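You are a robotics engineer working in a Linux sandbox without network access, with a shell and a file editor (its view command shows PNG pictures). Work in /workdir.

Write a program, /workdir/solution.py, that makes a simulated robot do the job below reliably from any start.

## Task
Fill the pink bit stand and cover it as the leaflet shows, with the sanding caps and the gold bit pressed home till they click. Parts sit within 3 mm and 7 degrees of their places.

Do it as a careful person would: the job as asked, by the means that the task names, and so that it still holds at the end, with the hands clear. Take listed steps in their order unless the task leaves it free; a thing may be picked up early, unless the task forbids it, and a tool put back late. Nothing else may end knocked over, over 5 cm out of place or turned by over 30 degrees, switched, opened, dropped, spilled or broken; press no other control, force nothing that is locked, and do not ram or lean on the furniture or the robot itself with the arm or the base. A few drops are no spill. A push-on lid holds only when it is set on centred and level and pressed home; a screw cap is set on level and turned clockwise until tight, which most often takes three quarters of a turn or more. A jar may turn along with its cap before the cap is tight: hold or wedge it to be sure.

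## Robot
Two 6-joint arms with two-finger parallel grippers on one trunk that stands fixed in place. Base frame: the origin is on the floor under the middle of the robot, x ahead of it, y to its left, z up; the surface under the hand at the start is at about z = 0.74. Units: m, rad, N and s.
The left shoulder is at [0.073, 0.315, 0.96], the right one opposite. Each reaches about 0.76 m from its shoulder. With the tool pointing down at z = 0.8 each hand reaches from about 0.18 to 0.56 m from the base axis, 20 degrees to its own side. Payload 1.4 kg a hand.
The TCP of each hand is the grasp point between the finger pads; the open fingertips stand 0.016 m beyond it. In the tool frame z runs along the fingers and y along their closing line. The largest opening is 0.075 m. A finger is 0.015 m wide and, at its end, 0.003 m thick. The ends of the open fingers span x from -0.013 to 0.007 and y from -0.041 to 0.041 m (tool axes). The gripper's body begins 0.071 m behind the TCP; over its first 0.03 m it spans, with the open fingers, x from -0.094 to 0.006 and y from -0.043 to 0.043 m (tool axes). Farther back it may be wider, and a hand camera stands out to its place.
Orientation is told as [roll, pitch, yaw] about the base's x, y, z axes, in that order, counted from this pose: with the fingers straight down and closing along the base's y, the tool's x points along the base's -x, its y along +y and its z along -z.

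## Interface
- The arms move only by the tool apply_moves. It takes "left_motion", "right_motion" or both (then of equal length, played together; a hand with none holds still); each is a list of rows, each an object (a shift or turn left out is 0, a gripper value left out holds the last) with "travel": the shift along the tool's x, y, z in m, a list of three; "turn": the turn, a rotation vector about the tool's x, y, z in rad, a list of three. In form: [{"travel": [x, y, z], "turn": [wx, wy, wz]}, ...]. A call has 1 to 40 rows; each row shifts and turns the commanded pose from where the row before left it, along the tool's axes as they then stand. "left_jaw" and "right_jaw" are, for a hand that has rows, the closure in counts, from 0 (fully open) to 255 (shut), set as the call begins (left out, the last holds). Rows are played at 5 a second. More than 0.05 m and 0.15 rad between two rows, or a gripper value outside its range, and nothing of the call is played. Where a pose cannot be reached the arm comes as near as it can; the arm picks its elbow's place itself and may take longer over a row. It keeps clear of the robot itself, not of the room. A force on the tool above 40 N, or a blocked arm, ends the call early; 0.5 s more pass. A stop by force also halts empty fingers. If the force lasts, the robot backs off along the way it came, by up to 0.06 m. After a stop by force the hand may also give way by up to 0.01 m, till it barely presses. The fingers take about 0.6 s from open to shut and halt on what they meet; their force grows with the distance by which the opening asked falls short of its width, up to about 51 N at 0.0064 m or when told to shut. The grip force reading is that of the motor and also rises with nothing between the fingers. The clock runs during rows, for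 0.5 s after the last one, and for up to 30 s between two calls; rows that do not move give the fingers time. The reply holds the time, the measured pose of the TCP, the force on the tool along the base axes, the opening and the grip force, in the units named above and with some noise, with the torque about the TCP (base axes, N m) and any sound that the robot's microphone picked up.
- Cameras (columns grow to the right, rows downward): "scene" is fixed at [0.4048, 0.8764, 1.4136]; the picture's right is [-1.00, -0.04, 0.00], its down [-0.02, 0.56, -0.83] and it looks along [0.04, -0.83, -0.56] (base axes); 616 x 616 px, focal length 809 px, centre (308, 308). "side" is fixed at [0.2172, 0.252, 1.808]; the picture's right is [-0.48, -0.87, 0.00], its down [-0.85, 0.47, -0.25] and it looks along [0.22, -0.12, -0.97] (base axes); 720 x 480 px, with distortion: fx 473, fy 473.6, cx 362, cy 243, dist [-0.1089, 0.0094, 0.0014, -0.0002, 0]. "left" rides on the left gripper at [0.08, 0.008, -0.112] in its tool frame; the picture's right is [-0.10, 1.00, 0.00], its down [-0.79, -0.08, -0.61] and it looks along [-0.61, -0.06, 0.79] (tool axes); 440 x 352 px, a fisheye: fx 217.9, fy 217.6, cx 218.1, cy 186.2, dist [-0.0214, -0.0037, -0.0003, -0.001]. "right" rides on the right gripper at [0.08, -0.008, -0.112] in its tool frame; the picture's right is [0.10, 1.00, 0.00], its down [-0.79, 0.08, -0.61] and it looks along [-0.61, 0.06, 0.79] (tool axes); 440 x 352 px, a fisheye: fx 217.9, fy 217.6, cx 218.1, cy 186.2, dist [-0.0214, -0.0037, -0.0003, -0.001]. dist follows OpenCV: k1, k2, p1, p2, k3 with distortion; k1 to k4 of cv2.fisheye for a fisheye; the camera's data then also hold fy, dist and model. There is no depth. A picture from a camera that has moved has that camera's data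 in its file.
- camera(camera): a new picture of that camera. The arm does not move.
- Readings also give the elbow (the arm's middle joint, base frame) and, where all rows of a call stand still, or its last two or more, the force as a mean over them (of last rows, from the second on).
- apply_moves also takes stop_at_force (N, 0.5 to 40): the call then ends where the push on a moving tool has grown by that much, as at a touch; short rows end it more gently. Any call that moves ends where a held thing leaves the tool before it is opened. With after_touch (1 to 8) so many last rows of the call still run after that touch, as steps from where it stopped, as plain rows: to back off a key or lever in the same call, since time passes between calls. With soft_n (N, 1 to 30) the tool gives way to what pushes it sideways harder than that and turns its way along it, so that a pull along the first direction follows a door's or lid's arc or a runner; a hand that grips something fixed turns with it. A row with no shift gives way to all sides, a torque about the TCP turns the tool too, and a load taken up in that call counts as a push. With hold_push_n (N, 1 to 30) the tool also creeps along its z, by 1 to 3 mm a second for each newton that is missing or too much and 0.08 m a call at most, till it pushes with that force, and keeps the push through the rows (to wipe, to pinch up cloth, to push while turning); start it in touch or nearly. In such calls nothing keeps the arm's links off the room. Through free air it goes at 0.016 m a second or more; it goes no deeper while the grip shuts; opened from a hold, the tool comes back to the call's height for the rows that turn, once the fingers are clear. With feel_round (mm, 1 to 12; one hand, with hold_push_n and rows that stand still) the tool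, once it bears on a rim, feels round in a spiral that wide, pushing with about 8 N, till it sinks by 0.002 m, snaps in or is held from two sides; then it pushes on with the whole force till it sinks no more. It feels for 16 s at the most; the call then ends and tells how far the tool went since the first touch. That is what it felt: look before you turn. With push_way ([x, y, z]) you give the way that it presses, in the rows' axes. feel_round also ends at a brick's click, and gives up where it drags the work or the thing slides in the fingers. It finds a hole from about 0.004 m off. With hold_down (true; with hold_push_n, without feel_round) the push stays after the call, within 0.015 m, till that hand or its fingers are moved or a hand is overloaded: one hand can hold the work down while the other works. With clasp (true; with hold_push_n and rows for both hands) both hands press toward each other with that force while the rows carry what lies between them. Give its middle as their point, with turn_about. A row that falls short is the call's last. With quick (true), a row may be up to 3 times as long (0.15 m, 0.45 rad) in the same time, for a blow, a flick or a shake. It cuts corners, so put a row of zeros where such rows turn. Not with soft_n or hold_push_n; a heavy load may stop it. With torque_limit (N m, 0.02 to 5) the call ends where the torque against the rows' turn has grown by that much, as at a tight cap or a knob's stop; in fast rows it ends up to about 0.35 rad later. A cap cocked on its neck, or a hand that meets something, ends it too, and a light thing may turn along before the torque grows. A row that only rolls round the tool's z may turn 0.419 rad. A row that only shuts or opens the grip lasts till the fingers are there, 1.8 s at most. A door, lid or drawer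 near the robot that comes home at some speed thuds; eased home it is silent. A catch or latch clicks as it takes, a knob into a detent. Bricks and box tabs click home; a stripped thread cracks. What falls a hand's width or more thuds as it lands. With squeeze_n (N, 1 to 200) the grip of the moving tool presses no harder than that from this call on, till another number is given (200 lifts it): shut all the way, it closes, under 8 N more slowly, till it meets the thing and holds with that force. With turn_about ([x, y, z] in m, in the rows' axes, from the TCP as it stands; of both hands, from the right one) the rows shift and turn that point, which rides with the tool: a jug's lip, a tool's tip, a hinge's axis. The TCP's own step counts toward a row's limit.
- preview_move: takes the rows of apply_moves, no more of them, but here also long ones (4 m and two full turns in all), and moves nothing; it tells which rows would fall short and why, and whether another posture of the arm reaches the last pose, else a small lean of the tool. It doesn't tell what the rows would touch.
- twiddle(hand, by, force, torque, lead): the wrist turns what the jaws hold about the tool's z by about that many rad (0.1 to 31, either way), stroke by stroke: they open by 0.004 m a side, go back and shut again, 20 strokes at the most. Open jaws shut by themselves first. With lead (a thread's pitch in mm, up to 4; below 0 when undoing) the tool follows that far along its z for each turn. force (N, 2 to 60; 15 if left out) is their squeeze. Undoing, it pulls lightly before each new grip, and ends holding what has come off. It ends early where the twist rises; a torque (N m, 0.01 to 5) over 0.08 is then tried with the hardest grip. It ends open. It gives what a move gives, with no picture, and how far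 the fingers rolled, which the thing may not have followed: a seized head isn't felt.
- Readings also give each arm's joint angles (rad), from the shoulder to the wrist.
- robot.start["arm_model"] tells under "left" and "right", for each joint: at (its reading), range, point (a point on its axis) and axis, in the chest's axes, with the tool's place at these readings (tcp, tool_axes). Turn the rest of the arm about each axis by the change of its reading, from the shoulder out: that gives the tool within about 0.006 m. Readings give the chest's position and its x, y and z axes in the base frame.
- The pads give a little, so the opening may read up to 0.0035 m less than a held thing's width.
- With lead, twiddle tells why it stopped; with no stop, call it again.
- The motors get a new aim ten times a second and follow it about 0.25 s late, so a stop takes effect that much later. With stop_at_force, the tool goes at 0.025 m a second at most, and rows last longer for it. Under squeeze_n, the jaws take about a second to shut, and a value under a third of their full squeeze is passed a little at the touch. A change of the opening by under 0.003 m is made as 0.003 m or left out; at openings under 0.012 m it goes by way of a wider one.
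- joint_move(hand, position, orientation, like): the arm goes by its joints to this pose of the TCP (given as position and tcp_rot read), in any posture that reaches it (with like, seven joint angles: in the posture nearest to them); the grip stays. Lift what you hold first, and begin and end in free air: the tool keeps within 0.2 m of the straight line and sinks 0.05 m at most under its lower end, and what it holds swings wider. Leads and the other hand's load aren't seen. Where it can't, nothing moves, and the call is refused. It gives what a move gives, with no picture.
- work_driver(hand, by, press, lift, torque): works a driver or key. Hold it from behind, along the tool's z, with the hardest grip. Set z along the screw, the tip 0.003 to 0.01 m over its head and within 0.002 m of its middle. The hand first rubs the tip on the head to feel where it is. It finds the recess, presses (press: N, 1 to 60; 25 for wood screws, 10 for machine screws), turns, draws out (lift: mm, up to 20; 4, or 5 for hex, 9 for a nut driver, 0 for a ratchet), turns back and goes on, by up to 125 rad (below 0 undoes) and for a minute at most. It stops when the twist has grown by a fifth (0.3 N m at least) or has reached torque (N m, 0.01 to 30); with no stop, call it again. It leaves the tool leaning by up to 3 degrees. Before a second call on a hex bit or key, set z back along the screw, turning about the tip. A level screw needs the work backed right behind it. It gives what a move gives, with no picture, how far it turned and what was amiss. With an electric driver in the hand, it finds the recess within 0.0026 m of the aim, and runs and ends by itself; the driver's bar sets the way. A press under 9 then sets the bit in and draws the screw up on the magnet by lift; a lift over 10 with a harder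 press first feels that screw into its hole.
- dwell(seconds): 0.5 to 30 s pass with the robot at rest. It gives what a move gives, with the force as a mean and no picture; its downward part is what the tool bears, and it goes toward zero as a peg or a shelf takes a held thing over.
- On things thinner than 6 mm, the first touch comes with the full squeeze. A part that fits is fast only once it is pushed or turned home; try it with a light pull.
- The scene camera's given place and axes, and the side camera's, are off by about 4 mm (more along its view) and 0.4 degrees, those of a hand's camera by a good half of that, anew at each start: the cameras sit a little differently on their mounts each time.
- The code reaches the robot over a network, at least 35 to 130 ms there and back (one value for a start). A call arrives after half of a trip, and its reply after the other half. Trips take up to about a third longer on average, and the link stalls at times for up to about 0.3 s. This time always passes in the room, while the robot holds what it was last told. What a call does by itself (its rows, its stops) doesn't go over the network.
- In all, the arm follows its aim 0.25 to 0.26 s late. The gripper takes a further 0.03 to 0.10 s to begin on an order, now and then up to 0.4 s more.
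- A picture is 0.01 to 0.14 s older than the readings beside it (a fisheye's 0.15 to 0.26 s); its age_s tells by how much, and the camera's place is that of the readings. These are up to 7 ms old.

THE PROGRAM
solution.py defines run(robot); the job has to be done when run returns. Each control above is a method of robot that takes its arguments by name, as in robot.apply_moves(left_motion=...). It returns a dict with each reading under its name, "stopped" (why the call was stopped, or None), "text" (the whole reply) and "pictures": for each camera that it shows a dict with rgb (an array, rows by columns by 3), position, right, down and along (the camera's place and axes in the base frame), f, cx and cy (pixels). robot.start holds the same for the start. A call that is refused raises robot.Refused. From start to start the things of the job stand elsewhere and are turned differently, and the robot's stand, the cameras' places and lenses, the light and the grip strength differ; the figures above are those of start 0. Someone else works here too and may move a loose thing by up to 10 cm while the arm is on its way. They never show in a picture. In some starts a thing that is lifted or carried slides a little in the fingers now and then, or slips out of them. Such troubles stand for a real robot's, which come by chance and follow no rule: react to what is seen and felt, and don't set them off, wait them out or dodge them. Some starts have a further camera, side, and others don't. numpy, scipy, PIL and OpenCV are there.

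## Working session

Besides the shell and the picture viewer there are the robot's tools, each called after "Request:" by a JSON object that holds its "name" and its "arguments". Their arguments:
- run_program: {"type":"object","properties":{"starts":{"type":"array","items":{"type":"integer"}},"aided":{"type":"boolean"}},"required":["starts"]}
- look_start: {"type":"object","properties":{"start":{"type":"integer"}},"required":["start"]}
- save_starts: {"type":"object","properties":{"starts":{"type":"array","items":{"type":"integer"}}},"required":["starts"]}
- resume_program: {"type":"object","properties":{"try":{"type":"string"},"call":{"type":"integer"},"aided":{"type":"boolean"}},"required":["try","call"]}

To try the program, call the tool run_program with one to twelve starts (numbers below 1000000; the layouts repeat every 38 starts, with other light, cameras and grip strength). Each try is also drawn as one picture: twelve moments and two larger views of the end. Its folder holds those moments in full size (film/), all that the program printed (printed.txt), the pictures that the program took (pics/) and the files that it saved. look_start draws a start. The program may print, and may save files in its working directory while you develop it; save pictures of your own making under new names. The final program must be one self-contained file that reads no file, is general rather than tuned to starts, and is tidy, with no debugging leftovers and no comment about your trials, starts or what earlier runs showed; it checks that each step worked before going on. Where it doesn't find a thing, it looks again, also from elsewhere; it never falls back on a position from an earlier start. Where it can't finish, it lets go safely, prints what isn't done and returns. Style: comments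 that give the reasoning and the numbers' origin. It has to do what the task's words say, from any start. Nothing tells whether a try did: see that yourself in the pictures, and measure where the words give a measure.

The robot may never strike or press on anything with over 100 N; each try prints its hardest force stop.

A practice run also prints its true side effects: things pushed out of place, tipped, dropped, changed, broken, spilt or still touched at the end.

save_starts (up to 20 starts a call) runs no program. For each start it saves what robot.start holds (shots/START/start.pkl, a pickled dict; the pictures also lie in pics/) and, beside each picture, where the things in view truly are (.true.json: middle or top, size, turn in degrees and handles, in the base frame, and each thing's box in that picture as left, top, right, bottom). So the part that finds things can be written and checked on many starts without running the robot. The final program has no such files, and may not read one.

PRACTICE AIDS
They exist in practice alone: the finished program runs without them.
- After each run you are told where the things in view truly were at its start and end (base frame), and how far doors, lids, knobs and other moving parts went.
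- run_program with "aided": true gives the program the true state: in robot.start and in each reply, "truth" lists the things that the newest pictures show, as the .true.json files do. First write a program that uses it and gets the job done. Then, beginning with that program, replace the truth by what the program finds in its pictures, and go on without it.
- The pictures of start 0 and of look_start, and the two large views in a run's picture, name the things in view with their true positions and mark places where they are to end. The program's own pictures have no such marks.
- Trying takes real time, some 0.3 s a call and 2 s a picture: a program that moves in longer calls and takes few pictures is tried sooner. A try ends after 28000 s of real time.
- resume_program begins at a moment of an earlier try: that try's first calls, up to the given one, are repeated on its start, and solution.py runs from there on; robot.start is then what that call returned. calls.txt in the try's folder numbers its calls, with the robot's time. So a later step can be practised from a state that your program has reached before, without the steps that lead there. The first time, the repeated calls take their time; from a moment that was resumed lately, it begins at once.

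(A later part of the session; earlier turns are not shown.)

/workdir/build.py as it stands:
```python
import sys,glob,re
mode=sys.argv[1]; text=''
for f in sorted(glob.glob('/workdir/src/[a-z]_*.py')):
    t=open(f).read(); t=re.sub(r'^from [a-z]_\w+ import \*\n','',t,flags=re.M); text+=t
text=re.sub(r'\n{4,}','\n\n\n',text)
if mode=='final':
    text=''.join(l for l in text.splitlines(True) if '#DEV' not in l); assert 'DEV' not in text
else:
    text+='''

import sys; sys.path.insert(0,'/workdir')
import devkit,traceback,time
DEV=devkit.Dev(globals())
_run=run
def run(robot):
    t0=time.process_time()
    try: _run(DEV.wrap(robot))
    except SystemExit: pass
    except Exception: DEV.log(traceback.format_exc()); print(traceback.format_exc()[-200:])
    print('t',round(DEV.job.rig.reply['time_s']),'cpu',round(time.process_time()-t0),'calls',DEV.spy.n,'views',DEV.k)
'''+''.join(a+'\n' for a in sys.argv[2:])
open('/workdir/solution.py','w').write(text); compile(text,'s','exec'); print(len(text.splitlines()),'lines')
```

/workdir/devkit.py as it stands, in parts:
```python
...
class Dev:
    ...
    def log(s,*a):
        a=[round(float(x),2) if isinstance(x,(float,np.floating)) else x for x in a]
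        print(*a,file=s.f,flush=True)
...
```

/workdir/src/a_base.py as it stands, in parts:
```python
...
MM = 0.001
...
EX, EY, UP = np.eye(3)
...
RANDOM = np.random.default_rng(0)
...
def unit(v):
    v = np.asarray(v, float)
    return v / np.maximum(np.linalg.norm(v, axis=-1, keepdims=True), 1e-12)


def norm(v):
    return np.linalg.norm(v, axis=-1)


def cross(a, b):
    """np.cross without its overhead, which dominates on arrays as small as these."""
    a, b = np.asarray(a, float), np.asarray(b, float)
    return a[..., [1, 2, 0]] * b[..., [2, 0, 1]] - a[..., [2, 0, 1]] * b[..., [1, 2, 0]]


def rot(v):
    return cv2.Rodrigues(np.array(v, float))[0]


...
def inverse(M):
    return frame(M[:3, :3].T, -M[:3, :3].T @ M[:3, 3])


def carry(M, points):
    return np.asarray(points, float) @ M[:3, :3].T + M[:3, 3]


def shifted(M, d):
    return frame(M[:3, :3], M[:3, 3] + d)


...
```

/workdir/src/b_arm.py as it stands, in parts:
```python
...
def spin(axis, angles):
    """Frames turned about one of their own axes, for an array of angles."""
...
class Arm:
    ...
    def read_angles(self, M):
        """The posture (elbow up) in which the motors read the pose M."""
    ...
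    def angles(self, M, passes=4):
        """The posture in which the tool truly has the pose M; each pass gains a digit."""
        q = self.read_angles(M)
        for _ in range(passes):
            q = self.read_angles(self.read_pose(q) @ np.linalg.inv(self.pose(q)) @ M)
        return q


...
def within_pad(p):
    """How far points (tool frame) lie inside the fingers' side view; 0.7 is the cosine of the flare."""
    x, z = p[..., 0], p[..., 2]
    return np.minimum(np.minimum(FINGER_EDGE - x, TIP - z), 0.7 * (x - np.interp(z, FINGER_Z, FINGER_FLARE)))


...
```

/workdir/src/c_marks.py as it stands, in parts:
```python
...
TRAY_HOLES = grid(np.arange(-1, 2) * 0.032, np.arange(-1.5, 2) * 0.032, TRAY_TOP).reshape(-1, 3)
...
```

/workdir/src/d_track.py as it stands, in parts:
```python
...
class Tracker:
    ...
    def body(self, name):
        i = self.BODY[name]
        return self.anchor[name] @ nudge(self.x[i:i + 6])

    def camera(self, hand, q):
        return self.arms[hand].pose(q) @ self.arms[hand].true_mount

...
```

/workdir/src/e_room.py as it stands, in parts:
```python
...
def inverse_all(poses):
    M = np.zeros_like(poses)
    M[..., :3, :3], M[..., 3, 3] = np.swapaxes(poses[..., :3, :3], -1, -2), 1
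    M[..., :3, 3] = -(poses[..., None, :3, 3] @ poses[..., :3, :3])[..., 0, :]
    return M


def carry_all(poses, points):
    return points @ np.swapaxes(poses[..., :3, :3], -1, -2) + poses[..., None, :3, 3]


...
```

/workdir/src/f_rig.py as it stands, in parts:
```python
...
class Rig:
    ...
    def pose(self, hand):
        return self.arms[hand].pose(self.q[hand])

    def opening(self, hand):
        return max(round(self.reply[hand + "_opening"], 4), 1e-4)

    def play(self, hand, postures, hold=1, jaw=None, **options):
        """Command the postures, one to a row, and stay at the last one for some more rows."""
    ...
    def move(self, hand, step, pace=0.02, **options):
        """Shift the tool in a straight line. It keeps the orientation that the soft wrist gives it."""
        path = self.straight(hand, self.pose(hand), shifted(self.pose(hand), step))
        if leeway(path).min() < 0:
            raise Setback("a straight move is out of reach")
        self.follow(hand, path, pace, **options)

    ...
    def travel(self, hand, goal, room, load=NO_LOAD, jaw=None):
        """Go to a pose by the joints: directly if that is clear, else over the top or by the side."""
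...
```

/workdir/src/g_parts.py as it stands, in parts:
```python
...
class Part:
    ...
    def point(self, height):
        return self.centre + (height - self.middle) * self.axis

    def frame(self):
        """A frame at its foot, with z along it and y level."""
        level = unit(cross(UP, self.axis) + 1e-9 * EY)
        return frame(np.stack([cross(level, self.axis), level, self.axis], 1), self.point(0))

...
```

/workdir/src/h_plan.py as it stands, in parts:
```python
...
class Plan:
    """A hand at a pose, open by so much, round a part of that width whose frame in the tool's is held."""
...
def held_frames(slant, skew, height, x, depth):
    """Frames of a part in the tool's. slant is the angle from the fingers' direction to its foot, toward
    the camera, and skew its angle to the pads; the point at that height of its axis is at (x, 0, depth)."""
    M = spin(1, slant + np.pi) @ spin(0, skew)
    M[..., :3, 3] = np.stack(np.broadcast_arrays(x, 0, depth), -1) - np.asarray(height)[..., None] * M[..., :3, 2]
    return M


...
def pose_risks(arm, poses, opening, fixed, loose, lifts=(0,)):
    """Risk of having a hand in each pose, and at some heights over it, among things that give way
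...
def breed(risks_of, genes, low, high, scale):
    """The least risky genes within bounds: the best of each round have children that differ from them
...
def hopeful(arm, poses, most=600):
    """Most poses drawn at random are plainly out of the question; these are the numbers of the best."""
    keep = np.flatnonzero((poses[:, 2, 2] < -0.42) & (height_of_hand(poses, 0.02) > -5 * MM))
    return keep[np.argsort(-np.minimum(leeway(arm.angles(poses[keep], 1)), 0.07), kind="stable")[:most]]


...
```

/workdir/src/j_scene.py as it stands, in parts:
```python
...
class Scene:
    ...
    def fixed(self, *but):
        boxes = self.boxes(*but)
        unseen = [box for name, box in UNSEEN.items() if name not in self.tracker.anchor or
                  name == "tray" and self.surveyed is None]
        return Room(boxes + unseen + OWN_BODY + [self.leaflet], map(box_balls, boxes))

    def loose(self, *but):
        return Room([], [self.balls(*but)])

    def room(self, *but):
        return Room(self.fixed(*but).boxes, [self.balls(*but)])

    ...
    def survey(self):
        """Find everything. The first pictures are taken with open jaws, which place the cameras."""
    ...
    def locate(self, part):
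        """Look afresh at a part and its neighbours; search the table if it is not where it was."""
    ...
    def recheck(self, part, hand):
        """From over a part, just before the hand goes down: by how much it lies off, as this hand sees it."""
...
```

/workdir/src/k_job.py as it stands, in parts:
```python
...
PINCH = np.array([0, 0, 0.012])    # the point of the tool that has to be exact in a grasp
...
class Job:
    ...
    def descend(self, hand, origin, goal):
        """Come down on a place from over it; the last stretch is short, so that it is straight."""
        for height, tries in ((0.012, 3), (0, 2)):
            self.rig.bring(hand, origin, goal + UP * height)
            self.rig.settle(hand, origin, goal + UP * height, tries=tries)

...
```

```bash
cd /workdir && for r in 021_start2 022_start2 022_start14 023_start13 023_start14 023_start2 024_start2 025_start2; do echo "== $r"; grep -v "^  \[v\|^  fit\|^lost" runs/$r/log.txt | cut -c1-190 | head -28; done 2>&1 | head -150
```

```text
== 021_start2
take green left risk 0.04 slant -27 w 12.0 open 24 z [0.07, -0.45, -0.89] foot [-15.    0.   39.5] h [31.7]
pin 0.07 [-20.6 -13.4 -12.8] [ 0.4  0.5 -0.7]
  press [-0.3  0.1 -1.8] 0.9 0
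  press [ 0.8 -0.2 -3.9] -2.1 0
  press [ 0.5 -0.2 -4.9] 1.9 0
  press [ 0.4  0.5 -4.9] 2.5 0
  press [ 1.2  0.9 -5.1] 2.8 0
  press [ 1.3  1.  -5.3] 2.3 0
  press [ 1.4  1.1 -5.2] 2.4 0
  press [ 1.4  0.7 -5.6] 4.2 0
  press [ 0.9  1.  -6. ] 3.7 0
  press [ 1.   1.1 -6.3] 5.4 0
  press [ 1.3  0.7 -6.4] 3.9 0
  press [ 0.4  1.2 -6.6] 5.1 0
  press [ 0.8  0.8 -7.1] 8.1 0
  press [ 2.   0.7 -7.3] 8.3 0
  press [ 0.8  1.9 -7. ] 4.7 0
  press [ 1.2  1.5 -7. ] 4.3 0
  press [ 1.8  0.4 -7.1] 5.1 0
  press [ 0.7  1.3 -7.7] 4.4 0
  press [ 0.7  1.2 -7.9] 6.4 0
  press [ 0.9  0.9 -8.2] 8.9 0
  press [ 0.5  1.1 -8.5] 7.8 0
  press [ 0.4  1.1 -8.5] 8.5 0
  press [ 1.   0.4 -8.6] 8.8 0
  press [ 0.3  0.9 -9. ] 10.0 0
  press [ 0.7  0.8 -9.4] 9.6 0
  press [ 1.3  0.4 -9.7] 10.6 0
== 022_start2
take green left risk 1.62 slant -0 w 12.0 open 24 z [-0.0, -0.0, -1.0] foot [-3.  0. 34.] h [23.4]
pin 0.07 [-19.9 -13.1 -13. ] [ 0.5  0.4 -0.7] closing in tray [-0.8  0.5  0. ]
Traceback (most recent call last):
  File "solution.py", line 2533, in run
    try: _run(DEV.wrap(robot))
         ~~~~^^^^^^^^^^^^^^^^^
  File "solution.py", line 2520, in run
    job.work()
    ~~~~~~~~^^
  File "solution.py", line 2552, in work
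    rig.travel(hand, shifted(plan.pose, UP * 0.044), scene.room(), jaw=plan.opening)
    ~~~~~~~~~~^^^^^^^^^^^^^^^^^^^^^^^^^^^^^^^^^^^^^^^^^^^^^^^^^^^^^^^^^^^^^^^^^^^^^^
  File "solution.py", line 1133, in travel
    return self.follow(hand, path, jaw=jaw, hold=2)
           ~~~~~~~~~~~^^^^^^^^^^^^^^^^^^^^^^^^^^^^^
  File "solution.py", line 1063, in follow
    self.play(hand, np.stack([np.interp(marks[1:], way, joint) for joint in path.T], 1), **options)
    ~~~~~~~~~^^^^^^^^^^^^^^^^^^^^^^^^^^^^^^^^^^^^^^^^^^^^^^^^^^^^^^^^^^^^^^^^^^^^^^^^^^^^^^^^^^^^^^
  File "solution.py", line 1043, in play
    raise Setback(f"the {hand} arm stopped: {trouble}")
<run_path>.Setback: the left arm stopped: out of reach

== 022_start14
take white left risk 0.34 slant -0 w 12.0 open 24 z [0.0, -0.0, -1.0] foot [-3.  0. 34.] h [23.5]
pin 0.08 [-17.  -17.6 -12.5] [ 0.5  0.5 -0.7] closing in tray [-1.  -0.2  0. ]
Traceback (most recent call last):
  File "solution.py", line 2533, in run
    try: _run(DEV.wrap(robot))
         ~~~~^^^^^^^^^^^^^^^^^
  File "solution.py", line 2520, in run
    job.work()
    ~~~~~~~~^^
  File "solution.py", line 2552, in work
    rig.travel(hand, shifted(plan.pose, UP * 0.044), scene.room(), jaw=plan.opening)
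    ~~~~~~~~~~^^^^^^^^^^^^^^^^^^^^^^^^^^^^^^^^^^^^^^^^^^^^^^^^^^^^^^^^^^^^^^^^^^^^^^
  File "solution.py", line 1133, in travel
    return self.follow(hand, path, jaw=jaw, hold=2)
           ~~~~~~~~~~~^^^^^^^^^^^^^^^^^^^^^^^^^^^^^
  File "solution.py", line 1063, in follow
    self.play(hand, np.stack([np.interp(marks[1:], way, joint) for joint in path.T], 1), **options)
    ~~~~~~~~~^^^^^^^^^^^^^^^^^^^^^^^^^^^^^^^^^^^^^^^^^^^^^^^^^^^^^^^^^^^^^^^^^^^^^^^^^^^^^^^^^^^^^^
  File "solution.py", line 1043, in play
    raise Setback(f"the {hand} arm stopped: {trouble}")
<run_path>.Setback: the left arm stopped: out of reach

== 023_start13
take purple left risk 0.06 slant -15 w 12.0 open 22 z [-0.14, -0.22, -0.97] foot [-8.8  0.  34.7] h [24.9]
pin 0.06 [-15.  -17.  -15.6] [ 0.3  0.6 -0.8] closing in tray [-0.8  0.6  0. ]
Traceback (most recent call last):
  File "solution.py", line 2533, in run
    try: _run(DEV.wrap(robot))
         ~~~~^^^^^^^^^^^^^^^^^
  File "solution.py", line 2520, in run
    job.work()
    ~~~~~~~~^^
  File "solution.py", line 2557, in work
    rig.travel(hand, shifted(plan.pose, UP * 0.044), scene.room(), jaw=plan.opening)
    ~~~~~~~~~~^^^^^^^^^^^^^^^^^^^^^^^^^^^^^^^^^^^^^^^^^^^^^^^^^^^^^^^^^^^^^^^^^^^^^^
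  File "solution.py", line 1133, in travel
    return self.follow(hand, path, jaw=jaw, hold=2)
           ~~~~~~~~~~~^^^^^^^^^^^^^^^^^^^^^^^^^^^^^
  File "solution.py", line 1063, in follow
    self.play(hand, np.stack([np.interp(marks[1:], way, joint) for joint in path.T], 1), **options)
    ~~~~~~~~~^^^^^^^^^^^^^^^^^^^^^^^^^^^^^^^^^^^^^^^^^^^^^^^^^^^^^^^^^^^^^^^^^^^^^^^^^^^^^^^^^^^^^^
  File "solution.py", line 1043, in play
    raise Setback(f"the {hand} arm stopped: {trouble}")
<run_path>.Setback: the left arm stopped: out of reach

== 023_start14
take white left risk 0.06 slant -5 w 12.0 open 22 z [-0.03, -0.08, -1.0] foot [-3.1  0.  36.4] h [25.8]
pin 0.08 [-16.  -17.1 -12.8] [ 0.6  0.4 -0.6] closing in tray [-0.9  0.4 -0. ]
recheck 0.49 1.0 [-0. -0.  0.] ['tray']
Traceback (most recent call last):
  File "solution.py", line 2533, in run
    try: _run(DEV.wrap(robot))
         ~~~~^^^^^^^^^^^^^^^^^
  File "solution.py", line 2520, in run
    job.work()
    ~~~~~~~~^^
  File "solution.py", line 2559, in work
    self.descend(other,THUMB,carry(pin.pose,THUMB))
    ~~~~~~~~~~~~^^^^^^^^^^^^^^^^^^^^^^^^^^^^^^^^^^^
  File "solution.py", line 2169, in descend
    self.rig.bring(hand, origin, goal + UP * height)
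    ~~~~~~~~~~~~~~^^^^^^^^^^^^^^^^^^^^^^^^^^^^^^^^^^
  File "solution.py", line 1080, in bring
    self.move(hand, goal - carry(self.pose(hand), origin), pace)
    ~~~~~~~~~^^^^^^^^^^^^^^^^^^^^^^^^^^^^^^^^^^^^^^^^^^^^^^^^^^^
  File "solution.py", line 1076, in move
    self.follow(hand, path, pace, **options)
    ~~~~~~~~~~~^^^^^^^^^^^^^^^^^^^^^^^^^^^^^
  File "solution.py", line 1063, in follow
    self.play(hand, np.stack([np.interp(marks[1:], way, joint) for joint in path.T], 1), **options)
    ~~~~~~~~~^^^^^^^^^^^^^^^^^^^^^^^^^^^^^^^^^^^^^^^^^^^^^^^^^^^^^^^^^^^^^^^^^^^^^^^^^^^^^^^^^^^^^^
  File "solution.py", line 1043, in play
    raise Setback(f"the {hand} arm stopped: {trouble}")
<run_path>.Setback: the right arm stopped: out of reach
== 023_start2
take green left risk 0.16 slant -6 w 12.0 open 22 z [-0.1, 0.01, -1.0] foot [-3.9  0.  41.8] h [31.2]
pin 0.07 [-20.1 -13.  -13.2] [ 0.4  0.5 -0.7] closing in tray [ 0.2  1.  -0. ]
recheck 0.74 1.0 [ 0.4 -0.4  0. ] ['tray']
Traceback (most recent call last):
  File "solution.py", line 2533, in run
    try: _run(DEV.wrap(robot))
         ~~~~^^^^^^^^^^^^^^^^^
  File "solution.py", line 2520, in run
    job.work()
    ~~~~~~~~^^
  File "solution.py", line 2559, in work
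    self.descend(other,THUMB,carry(pin.pose,THUMB))
    ~~~~~~~~~~~~^^^^^^^^^^^^^^^^^^^^^^^^^^^^^^^^^^^
  File "solution.py", line 2169, in descend
    self.rig.bring(hand, origin, goal + UP * height)
    ~~~~~~~~~~~~~~^^^^^^^^^^^^^^^^^^^^^^^^^^^^^^^^^^
  File "solution.py", line 1080, in bring
    self.move(hand, goal - carry(self.pose(hand), origin), pace)
    ~~~~~~~~~^^^^^^^^^^^^^^^^^^^^^^^^^^^^^^^^^^^^^^^^^^^^^^^^^^^
  File "solution.py", line 1076, in move
    self.follow(hand, path, pace, **options)
    ~~~~~~~~~~~^^^^^^^^^^^^^^^^^^^^^^^^^^^^^
```

```bash
cd /workdir && for r in 026_start2 026_start14 026_start51 027_start2 027_start5 027_start51; do echo "== $r"; grep -v "^  \[v\|^  fit\|^lost" runs/$r/log.txt | cut -c1-170 | grep -v "^wait" | head -22; done 2>&1 | head -130; cat exp_b.py
```

```text
== 026_start2
take green left risk 0.23 slant -11 w 12.0 open 22 z [-0.15, -0.11, -0.98] foot [-15.    0.   41.4] h [32.5]
pin 0.08 [-20.7 -13.4 -12.4] [ 0.5  0.6 -0.7] closing in tray [-0.6  0.8 -0. ]
   <<< ['left hand out of reach, approached as far as the arm can: row 13 (row 13: the arm would meet the other arm; short by 0.004 m and 0.0 rad)']
Traceback (most recent call last):
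  File "solution.py", line 2533, in run
    try: _run(DEV.wrap(robot))
         ~~~~^^^^^^^^^^^^^^^^^
  File "solution.py", line 2520, in run
    job.work()
    ~~~~~~~~^^
  File "solution.py", line 2562, in work
    rig.travel(hand, shifted(plan.pose, UP * 0.034), scene.room(), jaw=plan.opening)
    ~~~~~~~~~~^^^^^^^^^^^^^^^^^^^^^^^^^^^^^^^^^^^^^^^^^^^^^^^^^^^^^^^^^^^^^^^^^^^^^^
  File "solution.py", line 1133, in travel
    return self.follow(hand, path, jaw=jaw, hold=2)
           ~~~~~~~~~~~^^^^^^^^^^^^^^^^^^^^^^^^^^^^^
  File "solution.py", line 1063, in follow
    self.play(hand, np.stack([np.interp(marks[1:], way, joint) for joint in path.T], 1), **options)
    ~~~~~~~~~^^^^^^^^^^^^^^^^^^^^^^^^^^^^^^^^^^^^^^^^^^^^^^^^^^^^^^^^^^^^^^^^^^^^^^^^^^^^^^^^^^^^^^
  File "solution.py", line 1043, in play
    raise Setback(f"the {hand} arm stopped: {trouble}")
<run_path>.Setback: the left arm stopped: out of reach
== 026_start14
take white left risk 0.12 slant -19 w 12.0 open 22 z [0.02, -0.33, -0.94] foot [-11.2   0.   39.5] h [30.3]
pin 0.08 [-16.1 -16.8 -12.9] [ 0.6  0.5 -0.6] closing in tray [-1.  -0.1  0. ]
recheck 0.47 1.0 [ 0.4 -0.   0. ] ['tray']
grasped t 165.7 dz 0.0 F [0.7, 2.3, 0.2] pin 10.6 open 10.6 [([0, 0, 0], 0, -166.0), ([0, 0, 0], 0, -92.0)]
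lift t 171.4 dz 4.02 F [0.0, -0.9, -7.4] pin 9.5 open 10.4 [([-5, 2, 0], 0, -164.0), ([-3, 3, 1], 2, -88.0)]
dwell t 175.2 dz 4.75 F [2.6, 0.1, -10.5] pin 9.9 open 10.4 [([-6, 1, 0], 0, -162.0), ([-3, 3, 0], 2, -85.0)]
dwell t 179.0 dz 5.51 F [1.4, 0.6, -7.4] pin 9.5 open 10.4 [([-7, 0, 0], 0, -161.0), ([-4, 3, 1], 0, -83.0)]
twist t 188.7 dz 9.08 F [-3.9, -0.1, -4.8] pin 10.0 open 10.4 [([-2, 1, 0], 3, -165.0), ([-2, 1, 0], 0, -80.0)]
   << 86 ['stopped in row 23 (left hand): the held thing left the tool; the commanded pose is now the measured one'] stopped in row 23 (left hand): the held thing left th
SETBACK the left arm stopped: stopped in row 23 (left hand): the held thing left the tool; the commanded pose is now the measured one
end t 195.6 dz 18.86 F [-0.9, 0.1, 1.1] pin -0.1 open 0.1 [([-1, 1, 0], 3, -156.0), ([-1, 2, 1], 1, -75.0)]
== 026_start51
take purple left risk 0.06 slant -17 w 12.0 open 22 z [-0.15, -0.26, -0.95] foot [-10.1  -0.   34.2] h [24.7]
pin 0.07 [-15.2 -17.2 -15. ] [ 0.3  0.6 -0.7] closing in tray [-0.9  0.5  0. ]
recheck 0.55 1.0 [-0.4 -0.   0. ] ['tray']
grasped t 160.7 dz 0.0 F [1.1, 0.9, -0.2] pin 11.2 open 10.5 [([0, 0, 0], 0, 25.0), ([0, 0, 0], 0, -91.0)]
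lift t 163.7 dz 1.57 F [-2.1, -0.2, -7.8] pin 10.7 open 10.5 [([2, -1, 0], 0, 25.0), ([-1, -1, 0], 0, -94.0)]
dwell t 167.3 dz 1.67 F [-1.5, 0.1, -7.1] pin 10.6 open 10.5 [([2, -1, 1], 0, 25.0), ([0, -1, 0], 0, -94.0)]
dwell t 170.9 dz 1.87 F [-2.1, -1.5, -5.4] pin 11.4 open 10.5 [([2, -1, 1], 0, 25.0), ([0, -1, 0], 0, -94.0)]
twist t 181.3 dz 5.33 F [-5.9, 0.2, -4.1] pin 9.8 open 10.5 [([4, 5, 1], 1, 13.0), ([0, 3, 0], 0, -97.0)]
twist t 192.5 dz 10.85 F [-5.5, 0.6, -3.7] pin 9.1 open 10.7 [([6, 7, 2], 1, 15.0), ([3, 6, 1], 3, -96.0)]
twist t 203.0 dz 14.76 F [5.6, 1.2, -1.6] pin 9.6 open 10.5 [([7, 8, 3], 1, 15.0), ([5, 7, 0], 0, -96.0)]
twist t 214.3 dz 19.69 F [-6.8, 1.0, -4.5] pin 9.0 open 10.5 [([8, 10, 3], 1, 13.0), ([5, 8, 0], 0, -97.0)]
rock x t 224.6 dz 24.66 F [6.3, 1.3, -2.6] pin 9.9 open 10.3 [([8, 10, 4], 1, 13.0), ([5, 8, 1], 3, -99.0)]
   << 107 ['stopped in row 13 (left hand): the held thing left the tool; the commanded pose is now the measured one'] stopped in row 13 (left hand): the held thing left t
SETBACK the left arm stopped: stopped in row 13 (left hand): the held thing left the tool; the commanded pose is now the measured one
end t 230.1 dz 35.94 F [-0.2, -1.4, 0.2] pin 2.4 open 0.1 [([9, 10, 4], 1, 23.0), ([6, 8, 0], 0, -99.0)]
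== 027_start2
   <<< ['right hand out of reach, approached as far as the arm can: row 19 (row 19: joint 4 at its end (1 is at the shoulder); short by 0.005 m and 0.052 rad)']
Traceback (most recent call last):
  File "solution.py", line 2533, in run
    try: _run(DEV.wrap(robot))
         ~~~~^^^^^^^^^^^^^^^^^
  File "solution.py", line 2520, in run
    job.work()
    ~~~~~~~~^^
  File "solution.py", line 2539, in work
    scene.survey()
    ~~~~~~~~~~~~^^
  File "solution.py", line 1984, in survey
    self.find_landmark(name, "right", jaw=WIDE_OPEN)
    ~~~~~~~~~~~~~~~~~~^^^^^^^^^^^^^^^^^^^^^^^^^^^^^^
  File "solution.py", line 1973, in find_landmark
    views = self.scan(spot, 2, WIDE, marks, hand if spot is first else None, 60 * DEG, **options)
  File "solution.py", line 1960, in scan
    rig.travel(hand, poses[i], room, jaw=jaw)
    ~~~~~~~~~~^^^^^^^^^^^^^^^^^^^^^^^^^^^^^^^
  File "solution.py", line 1133, in travel
    return self.follow(hand, path, jaw=jaw, hold=2)
           ~~~~~~~~~~~^^^^^^^^^^^^^^^^^^^^^^^^^^^^^
== 027_start5
start t 85.2 F [-0.5, 0.8, 2.1] [([0, 0, 0], 0, 27.0), ([0, 0, 0], 0, -90.0)]
over t 105.9 F [0.0, -0.3, 2.0] [([0, 0, 0], 0, 27.0), ([0, 0, 0], 0, -90.0)]
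near t 108.9 F [0.2, 0.5, 2.5] [([0, 0, 0], 0, 27.0), ([0, 0, 0], 0, -90.0)]
touch t 110.2 F [-2.4, -0.2, 5.4] [([0, -1, 1], 0, 23.0), ([0, -1, 0], 0, -90.0)]
to hole [-10.5  11. ] way [-0.7  0.7 -0. ]
push risk 0.01 [-0.6  0.8  0. ] [ 0.1  0.1 -1. ]
beside t 184.4 F [-3.2, 1.4, 0.5] [([0, -1, 1], 0, 21.0), ([0, -1, 0], 0, -90.0)]
push t 185.7 F [4.4, -0.4, -0.2] [([0, -1, 1], 0, 21.0), ([0, -1, 0], 0, -90.0)]
push t 187.0 F [5.2, -2.2, -1.6] [([0, 0, 1], 2, 23.0), ([0, 0, 0], 0, -90.0)]
push t 188.2 F [3.3, -2.1, -0.2] [([0, 1, 1], 4, 17.0), ([0, 0, 0], 0, -90.0)]
push t 189.5 F [4.6, -1.0, 0.1] [([-1, 2, 0], 12, 20.0), ([0, 2, 0], 0, -90.0)]
push t 190.8 F [4.1, -0.8, 0.4] [([-2, 5, 0], 16, 29.0), ([-1, 4, 0], 0, -89.0)]
push t 192.0 F [4.0, -1.4, 0.8] [([-3, 8, 0], 21, 29.0), ([-1, 7, 0], 0, -89.0)]
push t 193.3 F [8.2, -0.4, 1.6] [([-3, 10, 0], 24, 29.0), ([-1, 9, 0], 0, -89.0)]
push t 194.5 F [5.1, -0.9, 1.3] [([-4, 13, 0], 28, 31.0), ([-1, 11, 0], 0, -88.0)]
push t 195.8 F [4.0, -1.7, -0.4] [([-5, 15, 0], 32, 31.0), ([-1, 13, 0], 0, -88.0)]
push t 197.0 F [2.9, -1.8, -0.8] [([-5, 19, 0], 36, 32.0), ([-1, 16, 0], 0, -88.0)]
push t 198.3 F [3.8, -3.4, 0.5] [([-4, 20, 0], 35, 32.0), ([0, 18, 0], 0, -88.0)]
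end t 199.9 F [-0.7, 0.1, -1.9] [([-4, 21, 1], 35, 32.0), ([0, 18, 0], 0, -88.0)]
== 027_start51
start t 82.9 F [2.8, -1.1, -0.9] [([0, 0, 0], 0, 30.0), ([0, 0, 0], 0, -90.0)]
over t 103.5 F [0.1, 0.0, 2.6] [([0, 0, 0], 0, 30.0), ([0, 0, 0], 0, -90.0)]
near t 107.0 F [-1.4, 0.6, -0.1] [([0, 0, 0], 0, 30.0), ([0, 0, 0], 0, -90.0)]
touch t 108.0 F [-2.6, 0.5, 3.8] [([1, 0, 0], 0, 27.0), ([1, 0, 0], 0, -90.0)]
to hole [ -7.4 -15.3] way [-1. -0. -0.]
push risk 0.01 [ 1. -0.  0.] [ 0.  0. -1.]
beside t 179.2 F [-4.7, 0.5, 0.2] [([2, 0, 0], 0, 23.0), ([1, 0, 0], 0, -90.0)]
push t 180.3 F [4.6, -0.1, -1.1] [([2, 0, 0], 0, 23.0), ([1, 0, 0], 0, -90.0)]
push t 181.4 F [4.8, -1.4, -0.7] [([1, 0, 0], 2, 27.0), ([1, 0, 0], 0, -90.0)]
push t 182.4 F [4.1, -0.2, -0.6] [([1, 0, 0], 5, 24.0), ([1, 0, 0], 0, -90.0)]
push t 183.5 F [4.4, -1.5, 0.0] [([-1, 1, 0], 12, 19.0), ([0, 1, 0], 0, -90.0)]
push t 184.6 F [3.9, 0.1, 0.4] [([-4, 0, 0], 15, 30.0), ([-2, 0, 0], 0, -89.0)]
push t 185.6 F [4.9, -1.1, -0.2] [([-6, 0, 0], 18, 30.0), ([-3, 0, 0], 0, -88.0)]
push t 186.7 F [0.6, 0.0, -0.6] [([-9, -1, 0], 22, 32.0), ([-5, 0, 0], 0, -88.0)]
push t 187.7 F [5.1, -0.7, -0.2] [([-12, -2, 1], 25, 33.0), ([-7, -1, 0], 0, -87.0)]
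push t 188.8 F [2.6, -0.8, 0.1] [([-15, -3, 1], 27, 34.0), ([-9, -1, 0], 0, -86.0)]
push t 189.9 F [8.2, -3.2, -2.3] [([-18, -3, 1], 30, 36.0), ([-11, 0, 0], 0, -85.0)]
push t 190.9 F [4.7, -1.3, -0.9] [([-22, -3, 1], 32, 38.0), ([-13, 0, 0], 0, -84.0)]
end t 192.4 F [0.8, 0.0, -0.7] [([-22, -4, 1], 32, 37.0), ([-14, 0, 0], 0, -84.0)]
def work(self):
    rig,scene=self.rig,self.scene
    scene.survey()
    name={0:'orange',2:'green',13:'purple',14:'white',3:'orange',5:'purple',28:'blue',6:'yellow',35:'blue'}[DEV.start%38]
    part=self.parts[name]; scene.locate(part)
    fixed,loose=scene.fixed(),scene.loose(); hand,other='left','right'
    pin=best_pin(rig.arms[other],other,self.tracker.body('tray'),part,fixed,loose); hr=hand_room(rig.arms[other],pin.pose)
    plan=best_grasp(rig.arms[hand],hand,part,0.04*SLANTS**2,Room(fixed.boxes+hr.boxes,[fixed.balls,hr.balls]),loose)
    DEV.plan('take',part,plan); DEV.log('pin',pin.risk,(carry(pin.pose,THUMB)-part.centre)/MM,pin.pose[:3,2])
    scene.stow(hand); rig.travel(other,shifted(pin.pose,UP*0.04),scene.room(),jaw=0); scene.look(other)
    self.descend(other,THUMB,carry(pin.pose,THUMB))
    spot=carry(rig.pose(other),THUMB)
    self.press(other,THUMB,14)
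    rig.travel(hand, shifted(plan.pose, UP * 0.034), scene.room(), jaw=plan.opening)
    shift=scene.recheck(part,hand); self.descend(hand,PINCH,carry(plan.pose,PINCH)+shift)
    rig.play(hand, [], hold=6, jaw=0, squeeze_n=200)
    z0=rig.pose(hand)[2,3]
    def state(tag):
        rig.robot.camera(camera='scene')
        T=DEV.T
        DEV.log(tag,'hand dz',(rig.pose(hand)[2,3]-z0)/MM,'F',rig.reply[hand+'_contact_force'],'pin',rig.push(other),(carry(rig.pose(other),THUMB)-spot)/MM,'open',rig.opening(hand)/MM,[(n,round((T[n]['centre'][2]-DEV.T1[n]['centre'][2])*1000,1),T[n]['tilt']) for n in (name,'small mandrel') if n in T and n in DEV.T1])
    rig.robot.camera(camera='scene'); DEV.T1=dict(DEV.T)
    state('grasped')
    try:
        for k in range(16):
            rig.move(hand,UP*0.002,0.004); state('lift')
    except Setback as s: DEV.log('SETBACK',s); state('end')
    raise SystemExit
Job.work=work
```

```bash
cd /workdir && cat > exp_common.py <<'EOF'
NAMES={0:'orange',2:'green',13:'purple',14:'white',3:'orange',5:'purple',28:'blue',6:'yellow',35:'blue',26:'large mandrel',10:'purple',21:'green',31:'white',33:'white',34:'green',20:'medium mandrel',12:'green',4:'medium mandrel'}
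def setup(self):
    rig,scene=self.rig,self.scene
    scene.survey()
    name=NAMES[DEV.start%38]; part=self.parts[name]; scene.locate(part); tray=self.tracker.body('tray')
    f=carry(inverse(tray),part.point(0.01)); d=(TRAY_HOLES-f)[:,:2]; d=d[norm(d).argmin()]
    way=np.r_[np.sign(d),0] if abs(abs(d[0])-abs(d[1]))<0.004 else (EX if abs(d[1])>abs(d[0]) else EY)
    way=tray[:3,:3]@unit(way); DEV.log('to hole',d/MM,'way',way)
    rig.robot.camera(camera='scene'); T1=dict(DEV.T); hand='left'; z0=[None]
    def state(tag):
        rig.robot.camera(camera='scene'); T=DEV.T; b,r=T[name],T['small mandrel']
        if z0[0] is None and tag=='grasped': z0[0]=rig.pose(hand)[2,3]
        db,dr=(np.round((np.array(T[n]['centre'])-T1[n]['centre'])*1000).astype(int).tolist() for n in (name,'small mandrel'))
        DEV.log(tag,'t',round(rig.reply['time_s']),'hand dz',round((rig.pose(hand)[2,3]-(z0[0] or 0))/MM,1),'F',rig.reply[hand+'_contact_force'],'op',rig.opening(hand)/MM,'bit',db,b['tilt'],int(b['yaw']),'ref',dr,r['tilt'],int(r['yaw']))
        return db,dr,b['tilt'],r['tilt']
    return part,way,state
def rocked(P,piv,axis,a): return frame(None,piv)@frame(rot(axis*a))@frame(None,-piv)@P
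def rock_grasp(arm,hand,part,fx,loose,piv,axis,amp,closing):
    def poses_of(g): return part.frame()@spin(2,g[:,1])@inverse_all(held_frames(g[:,0],0*g[:,0],0.034+0*g[:,0],g[:,2],g[:,3]))
    def risks(g):
        P=poses_of(g); H=inverse_all(P)@part.frame(); m=within_pad(carry_all(H,np.outer([0.028,0.036],UP))).min(1)
        return sum(pose_risks(arm,rocked(P,piv,axis,a),0.012 if a else 0.022,fx,loose,(0,0.01) if a else (0,0.01,0.03)) for a in (-amp,0,amp))+0.05*g[:,0]**2+10*np.maximum(0.005-m,0)+0.5*(1-np.abs(P[:,:3,1]@closing))
    low,high=np.array([-0.6,-4,-0.008,-0.003]),np.array([0.8,4,0,0.010]); g=RANDOM.uniform(low,high,(1500,4)); g=g[hopeful(arm,poses_of(g))]
    r,g=breed(risks,g,low,high,np.array([0.15,0.2,0.002,0.002])); P=poses_of(g)[0]
    return Plan(r,hand,P,0.022,inverse(P)@part.frame(),0.012)
EOF
cat > exp_f.py <<'EOF'
def work(self):
    rig,scene=self.rig,self.scene; hand='left'; arm=rig.arms[hand]; k=DEV.start//38
    part,way,state=setup(self); axis=cross(UP,way); amp=0.4; piv=part.point(0.012)
    plan=rock_grasp(arm,hand,part,scene.fixed(),scene.loose(part),piv,axis,amp,axis if k%2==0 else way)
    DEV.plan('take',part,plan); DEV.log('closing.axis',plan.pose[:3,1]@axis)
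    rig.travel(hand, shifted(plan.pose, UP * 0.034), scene.room(), jaw=plan.opening)
    shift=scene.recheck(part,hand); self.descend(hand,PINCH,carry(plan.pose,PINCH)+shift)
    rig.play(hand, [], hold=8, jaw=0, squeeze_n=200 if k<2 else 6)
    s=state('grasped')
    def rock(n):
        q=rig.q[hand]; M=rig.pose(hand); off=arm.read_angles(rig.aim[hand])-q; p=carry(M@plan.held,UP*0.012)
        a=np.concatenate([np.interp(np.arange(1,21),[0,5,15,20],[0,amp,-amp,0])]*n)
        rig.play(hand,[arm.angles(rocked(M,p,axis,x))+off for x in a],hold=1)
    try:
        q=rig.q[hand]; M=rig.pose(hand); off=arm.read_angles(rig.aim[hand])-q; p=carry(M@plan.held,UP*0.012)
        for a0,a1 in ((0,amp),(amp,-amp),(-amp,0)):
            rig.play(hand,[arm.angles(rocked(M,p,axis,x))+off for x in np.linspace(a0,a1,int(abs(a1-a0)/0.08)+1)[1:]],hold=1); s=state('tilt %.1f'%a1)
        for i in range(12):
            for j in range(4):
                if s[1][2]>=2 or s[3]>=2: break
                rig.move(hand,UP*0.003,0.004); s=state('  lift')
                if s[0][2]>18: raise SystemExit
            rock(2); s=state('rock')
    except Setback as e: DEV.log('SETBACK',e); state('end')
    raise SystemExit
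Job.work=work
EOF
python build.py dev "$(cat exp_common.py exp_f.py)"
```

```text
2756 lines
```

Request:
{"name": "run_program", "arguments": {"starts": [5,43,81], "aided": true}}

```text
start 5: the program ran to its end; ended at 150 s after 59 calls; force stops 0; side effects: none; picture: runs/035_start5/film.png
truly, at the start (base frame, m): bit stand middle [0.48, -0.067, 0.765], turned 172.0 degrees; orange polisher middle [0.436, 0.275, 0.746], turned -111.0 degrees; blue polisher middle [0.449, 0.117, 0.746], turned 63.0 degrees; green polisher middle [0.557, 0.134, 0.752], turned -159.0 degrees; yellow polisher middle [0.557, 0.177, 0.747], turned 60.0 degrees; pink polisher middle [0.522, 0.142, 0.769], turned -90.0 degrees; white polisher middle [0.458, 0.238, 0.767], turned -90.0 degrees; small mandrel middle [0.522, 0.174, 0.765], turned -90.0 degrees; medium mandrel middle [0.458, 0.206, 0.767], turned -90.0 degrees; large mandrel middle [0.578, 0.249, 0.748], turned -177.0 degrees; purple brush bit middle [0.499, 0.197, 0.767], turned 27.0 degrees; red felt bit middle [0.405, 0.129, 0.747], turned -38.0 degrees; drill handpiece middle [0.569, -0.23, 0.799], turned -76.0 degrees; clear dust cover middle [0.464, -0.332, 0.782], turned 96.0 degrees; small sanding cap middle [0.479, 0.114, 0.745], turned -118.0 degrees; medium sanding cap middle [0.422, 0.23, 0.755], turned -90.0 degrees
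truly, at the end (base frame, m): bit stand middle [0.48, -0.067, 0.765], turned 172.0 degrees; orange polisher middle [0.452, 0.325, 0.746], turned -93.0 degrees; blue polisher middle [0.443, 0.109, 0.746], turned 90.0 degrees; green polisher middle [0.475, 0.103, 0.746], turned -28.0 degrees; yellow polisher middle [0.568, 0.164, 0.746], turned 128.0 degrees; pink polisher middle [0.459, 0.157, 0.77], turned -157.0 degrees; white polisher middle [0.48, 0.27, 0.767], turned -157.0 degrees; small mandrel middle [0.481, 0.179, 0.766], turned -145.0 degrees; medium mandrel middle [0.457, 0.247, 0.768], turned -157.0 degrees; large mandrel middle [0.578, 0.249, 0.748], turned -177.0 degrees; purple brush bit middle [0.481, 0.212, 0.769], turned -19.0 degrees; red felt bit middle [0.377, 0.15, 0.746], turned -172.0 degrees; drill handpiece middle [0.569, -0.23, 0.799], turned -76.0 degrees; clear dust cover middle [0.464, -0.332, 0.782], turned 96.0 degrees; small sanding cap middle [0.48, 0.093, 0.745], turned 68.0 degrees; medium sanding cap middle [0.522, 0.274, 0.747], turned -27.0 degrees
t 150 cpu 24 calls 59 views 20

start 43: the program ran to its end; ended at 253 s after 94 calls; force stops 0; side effects: bit brush is still touched; picture: runs/035_start43/film.png
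truly, at the start (base frame, m): bit stand middle [0.48, -0.067, 0.765], turned 172.0 degrees; orange polisher middle [0.436, 0.275, 0.746], turned -111.0 degrees; blue polisher middle [0.449, 0.117, 0.746], turned 63.0 degrees; green polisher middle [0.557, 0.134, 0.752], turned -159.0 degrees; yellow polisher middle [0.557, 0.177, 0.747], turned 60.0 degrees; pink polisher middle [0.522, 0.142, 0.769], turned -90.0 degrees; white polisher middle [0.458, 0.238, 0.767], turned -90.0 degrees; small mandrel middle [0.522, 0.174, 0.765], turned -90.0 degrees; medium mandrel middle [0.458, 0.206, 0.767], turned -90.0 degrees; large mandrel middle [0.578, 0.249, 0.748], turned -177.0 degrees; purple brush bit middle [0.499, 0.197, 0.767], turned 27.0 degrees; red felt bit middle [0.405, 0.129, 0.747], turned -38.0 degrees; drill handpiece middle [0.569, -0.23, 0.799], turned -76.0 degrees; clear dust cover middle [0.464, -0.332, 0.782], turned 96.0 degrees; small sanding cap middle [0.479, 0.114, 0.745], turned -118.0 degrees; medium sanding cap middle [0.422, 0.23, 0.755], turned -90.0 degrees
truly, at the end (base frame, m): bit stand middle [0.48, -0.067, 0.765], turned 172.0 degrees; orange polisher middle [0.436, 0.275, 0.746], turned -111.0 degrees; blue polisher middle [0.463, 0.047, 0.746], turned -75.0 degrees; green polisher middle [0.531, 0.291, 0.746], turned -50.0 degrees; yellow polisher middle [0.596, 0.208, 0.746], turned -149.0 degrees; pink polisher middle [0.546, 0.214, 0.77], turned 24.0 degrees; white polisher middle [0.452, 0.149, 0.767], turned 24.0 degrees; small mandrel middle [0.514, 0.214, 0.765], turned 24.0 degrees; medium mandrel middle [0.485, 0.149, 0.768], turned 24.0 degrees; large mandrel middle [0.579, 0.279, 0.748], turned 114.0 degrees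; purple brush bit middle [0.492, 0.192, 0.788], turned 108.0 degrees; red felt bit middle [0.394, 0.136, 0.746], turned -18.0 degrees; drill handpiece middle [0.569, -0.23, 0.799], turned -76.0 degrees; clear dust cover middle [0.464, -0.332, 0.782], turned 96.0 degrees; small sanding cap middle [0.487, 0.058, 0.745], turned -109.0 degrees; medium sanding cap middle [0.397, 0.169, 0.747], turned 65.0 degrees
t 253 cpu 23 calls 94 views 20

start 81: the program ran to its end; ended at 147 s after 63 calls; force stops 0; side effects: none; picture: runs/035_start81/film.png
truly, at the start (base frame, m): bit stand middle [0.48, -0.067, 0.765], turned 172.0 degrees; orange polisher middle [0.436, 0.275, 0.746], turned -111.0 degrees; blue polisher middle [0.449, 0.117, 0.746], turned 63.0 degrees; green polisher middle [0.557, 0.134, 0.752], turned -159.0 degrees; yellow polisher middle [0.557, 0.177, 0.747], turned 60.0 degrees; pink polisher middle [0.522, 0.142, 0.769], turned -90.0 degrees; white polisher middle [0.458, 0.238, 0.767], turned -90.0 degrees; small mandrel middle [0.522, 0.174, 0.765], turned -90.0 degrees; medium mandrel middle [0.458, 0.206, 0.767], turned -90.0 degrees; large mandrel middle [0.578, 0.249, 0.748], turned -177.0 degrees; purple brush bit middle [0.499, 0.197, 0.767], turned 27.0 degrees; red felt bit middle [0.405, 0.129, 0.747], turned -38.0 degrees; drill handpiece middle [0.569, -0.23, 0.799], turned -76.0 degrees; clear dust cover middle [0.464, -0.332, 0.782], turned 96.0 degrees; small sanding cap middle [0.479, 0.114, 0.745], turned -118.0 degrees; medium sanding cap middle [0.422, 0.23, 0.755], turned -90.0 degrees
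truly, at the end (base frame, m): bit stand middle [0.48, -0.067, 0.765], turned 172.0 degrees; orange polisher middle [0.436, 0.276, 0.746], turned -110.0 degrees; blue polisher middle [0.447, 0.111, 0.746], turned 66.0 degrees; green polisher middle [0.531, 0.123, 0.752], turned -160.0 degrees; yellow polisher middle [0.572, 0.192, 0.746], turned 8.0 degrees; pink polisher middle [0.505, 0.149, 0.769], turned -96.0 degrees; white polisher middle [0.449, 0.25, 0.767], turned -95.0 degrees; small mandrel middle [0.507, 0.181, 0.765], turned -97.0 degrees; medium mandrel middle [0.445, 0.218, 0.768], turned -97.0 degrees; large mandrel middle [0.578, 0.249, 0.748], turned -177.0 degrees; purple brush bit middle [0.486, 0.207, 0.768], turned 14.0 degrees; red felt bit middle [0.374, 0.158, 0.746], turned 175.0 degrees; drill handpiece middle [0.569, -0.23, 0.799], turned -76.0 degrees; clear dust cover middle [0.464, -0.332, 0.782], turned 96.0 degrees; small sanding cap middle [0.479, 0.11, 0.745], turned -107.0 degrees; medium sanding cap middle [0.427, 0.26, 0.755], turned -99.0 degrees
t 146 cpu 23 calls 63 views 20
```

```bash
cd /workdir; cat > show.sh <<'EOF'
#!/bin/bash
for r in runs/$1_*; do echo "== $r"; grep -v "^  \[v\|^  fit\|^lost" $r/log.txt | cut -c1-170 | head -${2:-40}; done
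EOF
chmod +x show.sh; ./show.sh 035
```

```text
== runs/035_start43
to hole [-9.4  9.5] way [-0.7  0.7 -0. ]
take purple left risk 0.08 slant 26 w 12.0 open 22 z [0.37, 0.23, -0.9] foot [14.7 -0.  38. ] h [28.9]
closing.axis -0.22
recheck 0.67 1.0 [-0.8 -0.   0. ] ['tray']
grasped t 134 hand dz 0.0 F [0.2, 0.4, 2.8] op 10.6 bit [0, 0, 0] 0 27 ref [0, -1, 0] 0 -90
tilt 0.4 t 135 hand dz 0.9 F [0.6, 0.0, 3.3] op 10.9 bit [0, 4, 4] 19 18 ref [2, 2, 6] 6 -90
tilt -0.4 t 138 hand dz 1.1 F [9.3, -3.7, 6.2] op 10.6 bit [10, -9, 2] 17 23 ref [11, -6, 2] 4 -84
tilt 0.0 t 140 hand dz -0.1 F [1.0, -0.7, 3.7] op 10.9 bit [-6, 10, 2] 9 43 ref [1, 23, 3] 2 -63
rock t 149 hand dz -4.0 F [3.4, -1.0, -3.4] op 10.6 bit [-5, 0, 2] 3 108 ref [-5, 46, 1] 2 6
rock t 159 hand dz -3.7 F [3.6, -1.5, -6.1] op 10.9 bit [-4, 0, 4] 7 110 ref [-5, 48, 2] 2 9
rock t 168 hand dz -3.7 F [4.6, -2.5, -5.9] op 10.9 bit [-4, 2, 6] 10 112 ref [-6, 51, 4] 5 21
rock t 178 hand dz -3.4 F [8.0, -3.0, -6.0] op 10.9 bit [-5, 2, 7] 10 112 ref [-6, 50, 4] 4 30
rock t 187 hand dz -3.0 F [0.6, 0.3, -2.9] op 10.2 bit [-7, 0, 10] 9 111 ref [-8, 48, 6] 6 26
rock t 196 hand dz -3.2 F [3.2, -1.3, -4.9] op 9.9 bit [-8, 0, 11] 5 111 ref [-8, 47, 4] 3 27
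rock t 206 hand dz -3.4 F [-2.5, -0.6, -4.8] op 9.6 bit [-11, -3, 13] 3 114 ref [-13, 45, 5] 2 30
rock t 215 hand dz -3.8 F [3.1, -1.3, -2.2] op 9.3 bit [-13, -5, 15] 1 113 ref [-16, 43, 5] 2 28
rock t 225 hand dz -2.8 F [3.3, -1.8, -5.0] op 9.0 bit [-13, -4, 17] 2 109 ref [-15, 41, 5] 3 25
rock t 234 hand dz -0.6 F [4.4, -1.8, -1.0] op 9.3 bit [-6, -6, 21] 3 108 ref [-8, 40, 0] 4 24
rock t 243 hand dz -1.2 F [3.2, -1.6, -0.3] op 9.3 bit [-7, -4, 20] 3 108 ref [-8, 40, 0] 4 24
rock t 253 hand dz -0.5 F [-0.6, 0.5, -0.9] op 9.3 bit [-7, -5, 21] 3 108 ref [-8, 40, 0] 4 24
== runs/035_start5
to hole [-9.7  9.5] way [-0.7  0.7 -0. ]
take purple left risk 0.04 slant 22 w 12.0 open 22 z [0.27, -0.24, -0.93] foot [12.3  0.  37.6] h [27.8]
closing.axis -1.0
recheck 0.71 1.0 [-0.4  0.4  0. ] ['tray', 'stand']
grasped t 134 hand dz 0.0 F [-1.0, 0.7, 0.2] op 10.5 bit [-2, 0, 1] 1 28 ref [-2, 1, 1] 1 -90
tilt 0.4 t 136 hand dz -2.3 F [3.3, -1.0, 2.0] op 10.5 bit [-7, 5, 1] 1 29 ref [-5, 6, 1] 2 -89
tilt -0.4 t 139 hand dz -2.3 F [6.9, -2.8, 6.2] op 10.5 bit [9, -8, 1] 2 27 ref [9, -8, 1] 2 -94
tilt 0.0 t 141 hand dz -5.0 F [0.9, 0.3, -4.6] op 10.5 bit [-8, 3, 1] 1 27 ref [-8, 2, 1] 0 -94
  lift t 142 hand dz -3.1 F [1.0, 0.1, -4.5] op 10.7 bit [-9, 4, 3] 1 4 ref [-20, -3, 3] 3 -118
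   << 58 ['stopped in row 33 (left hand): the held thing left the tool; the commanded pose is now the measured one'] stopped in row 33 (left hand): the held thing left th
SETBACK the left arm stopped: stopped in row 33 (left hand): the held thing left the tool; the commanded pose is now the measured one
end t 150 hand dz 2.3 F [-0.9, -0.1, 0.4] op 0.1 bit [-18, 15, 2] 0 -20 ref [-41, 5, 1] 2 -145
== runs/035_start81
to hole [-9.6  9.2] way [-0.7  0.7 -0. ]
take purple left risk 0.05 slant 23 w 12.0 open 22 z [0.27, -0.28, -0.92] foot [13.1  0.  37.6] h [27.9]
closing.axis -1.0
recheck 0.73 1.0 [-0.  -0.4  0. ] ['tray', 'stand']
grasped t 135 hand dz 0.0 F [-2.7, 0.1, -0.9] op 11.5 bit [-2, 2, 1] 0 29 ref [-2, 2, 0] 0 -89
tilt 0.4 t 137 hand dz -2.9 F [1.6, 0.1, 0.0] op 11.5 bit [-8, 8, 1] 1 30 ref [-3, 13, 0] 0 -77
tilt -0.4 t 140 hand dz 1.6 F [11.0, -2.9, 2.3] op 11.5 bit [9, -5, 1] 0 30 ref [10, -4, 0] 0 -88
tilt 0.0 t 142 hand dz -1.0 F [-1.1, -0.7, -3.9] op 11.3 bit [-4, 1, 1] 1 29 ref [-3, 2, 1] 1 -89
  lift t 143 hand dz 0.1 F [0.9, 0.2, -4.7] op 11.5 bit [-7, 4, 1] 2 29 ref [-7, 4, 1] 0 -90
  lift t 144 hand dz 2.6 F [-0.3, 0.7, -4.5] op 11.5 bit [-10, 6, 1] 2 27 ref [-10, 6, 1] 1 -92
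   << 62 ['stopped in row 2 (left hand): the held thing left the tool; the commanded pose is now the measured one'] stopped in row 2 (left hand): the held thing left the 
SETBACK the left arm stopped: stopped in row 2 (left hand): the held thing left the tool; the commanded pose is now the measured one
end t 146 hand dz 6.5 F [0.8, -0.7, -0.1] op 0.1 bit [-13, 10, 1] 6 23 ref [-15, 7, 0] 0 -97
```

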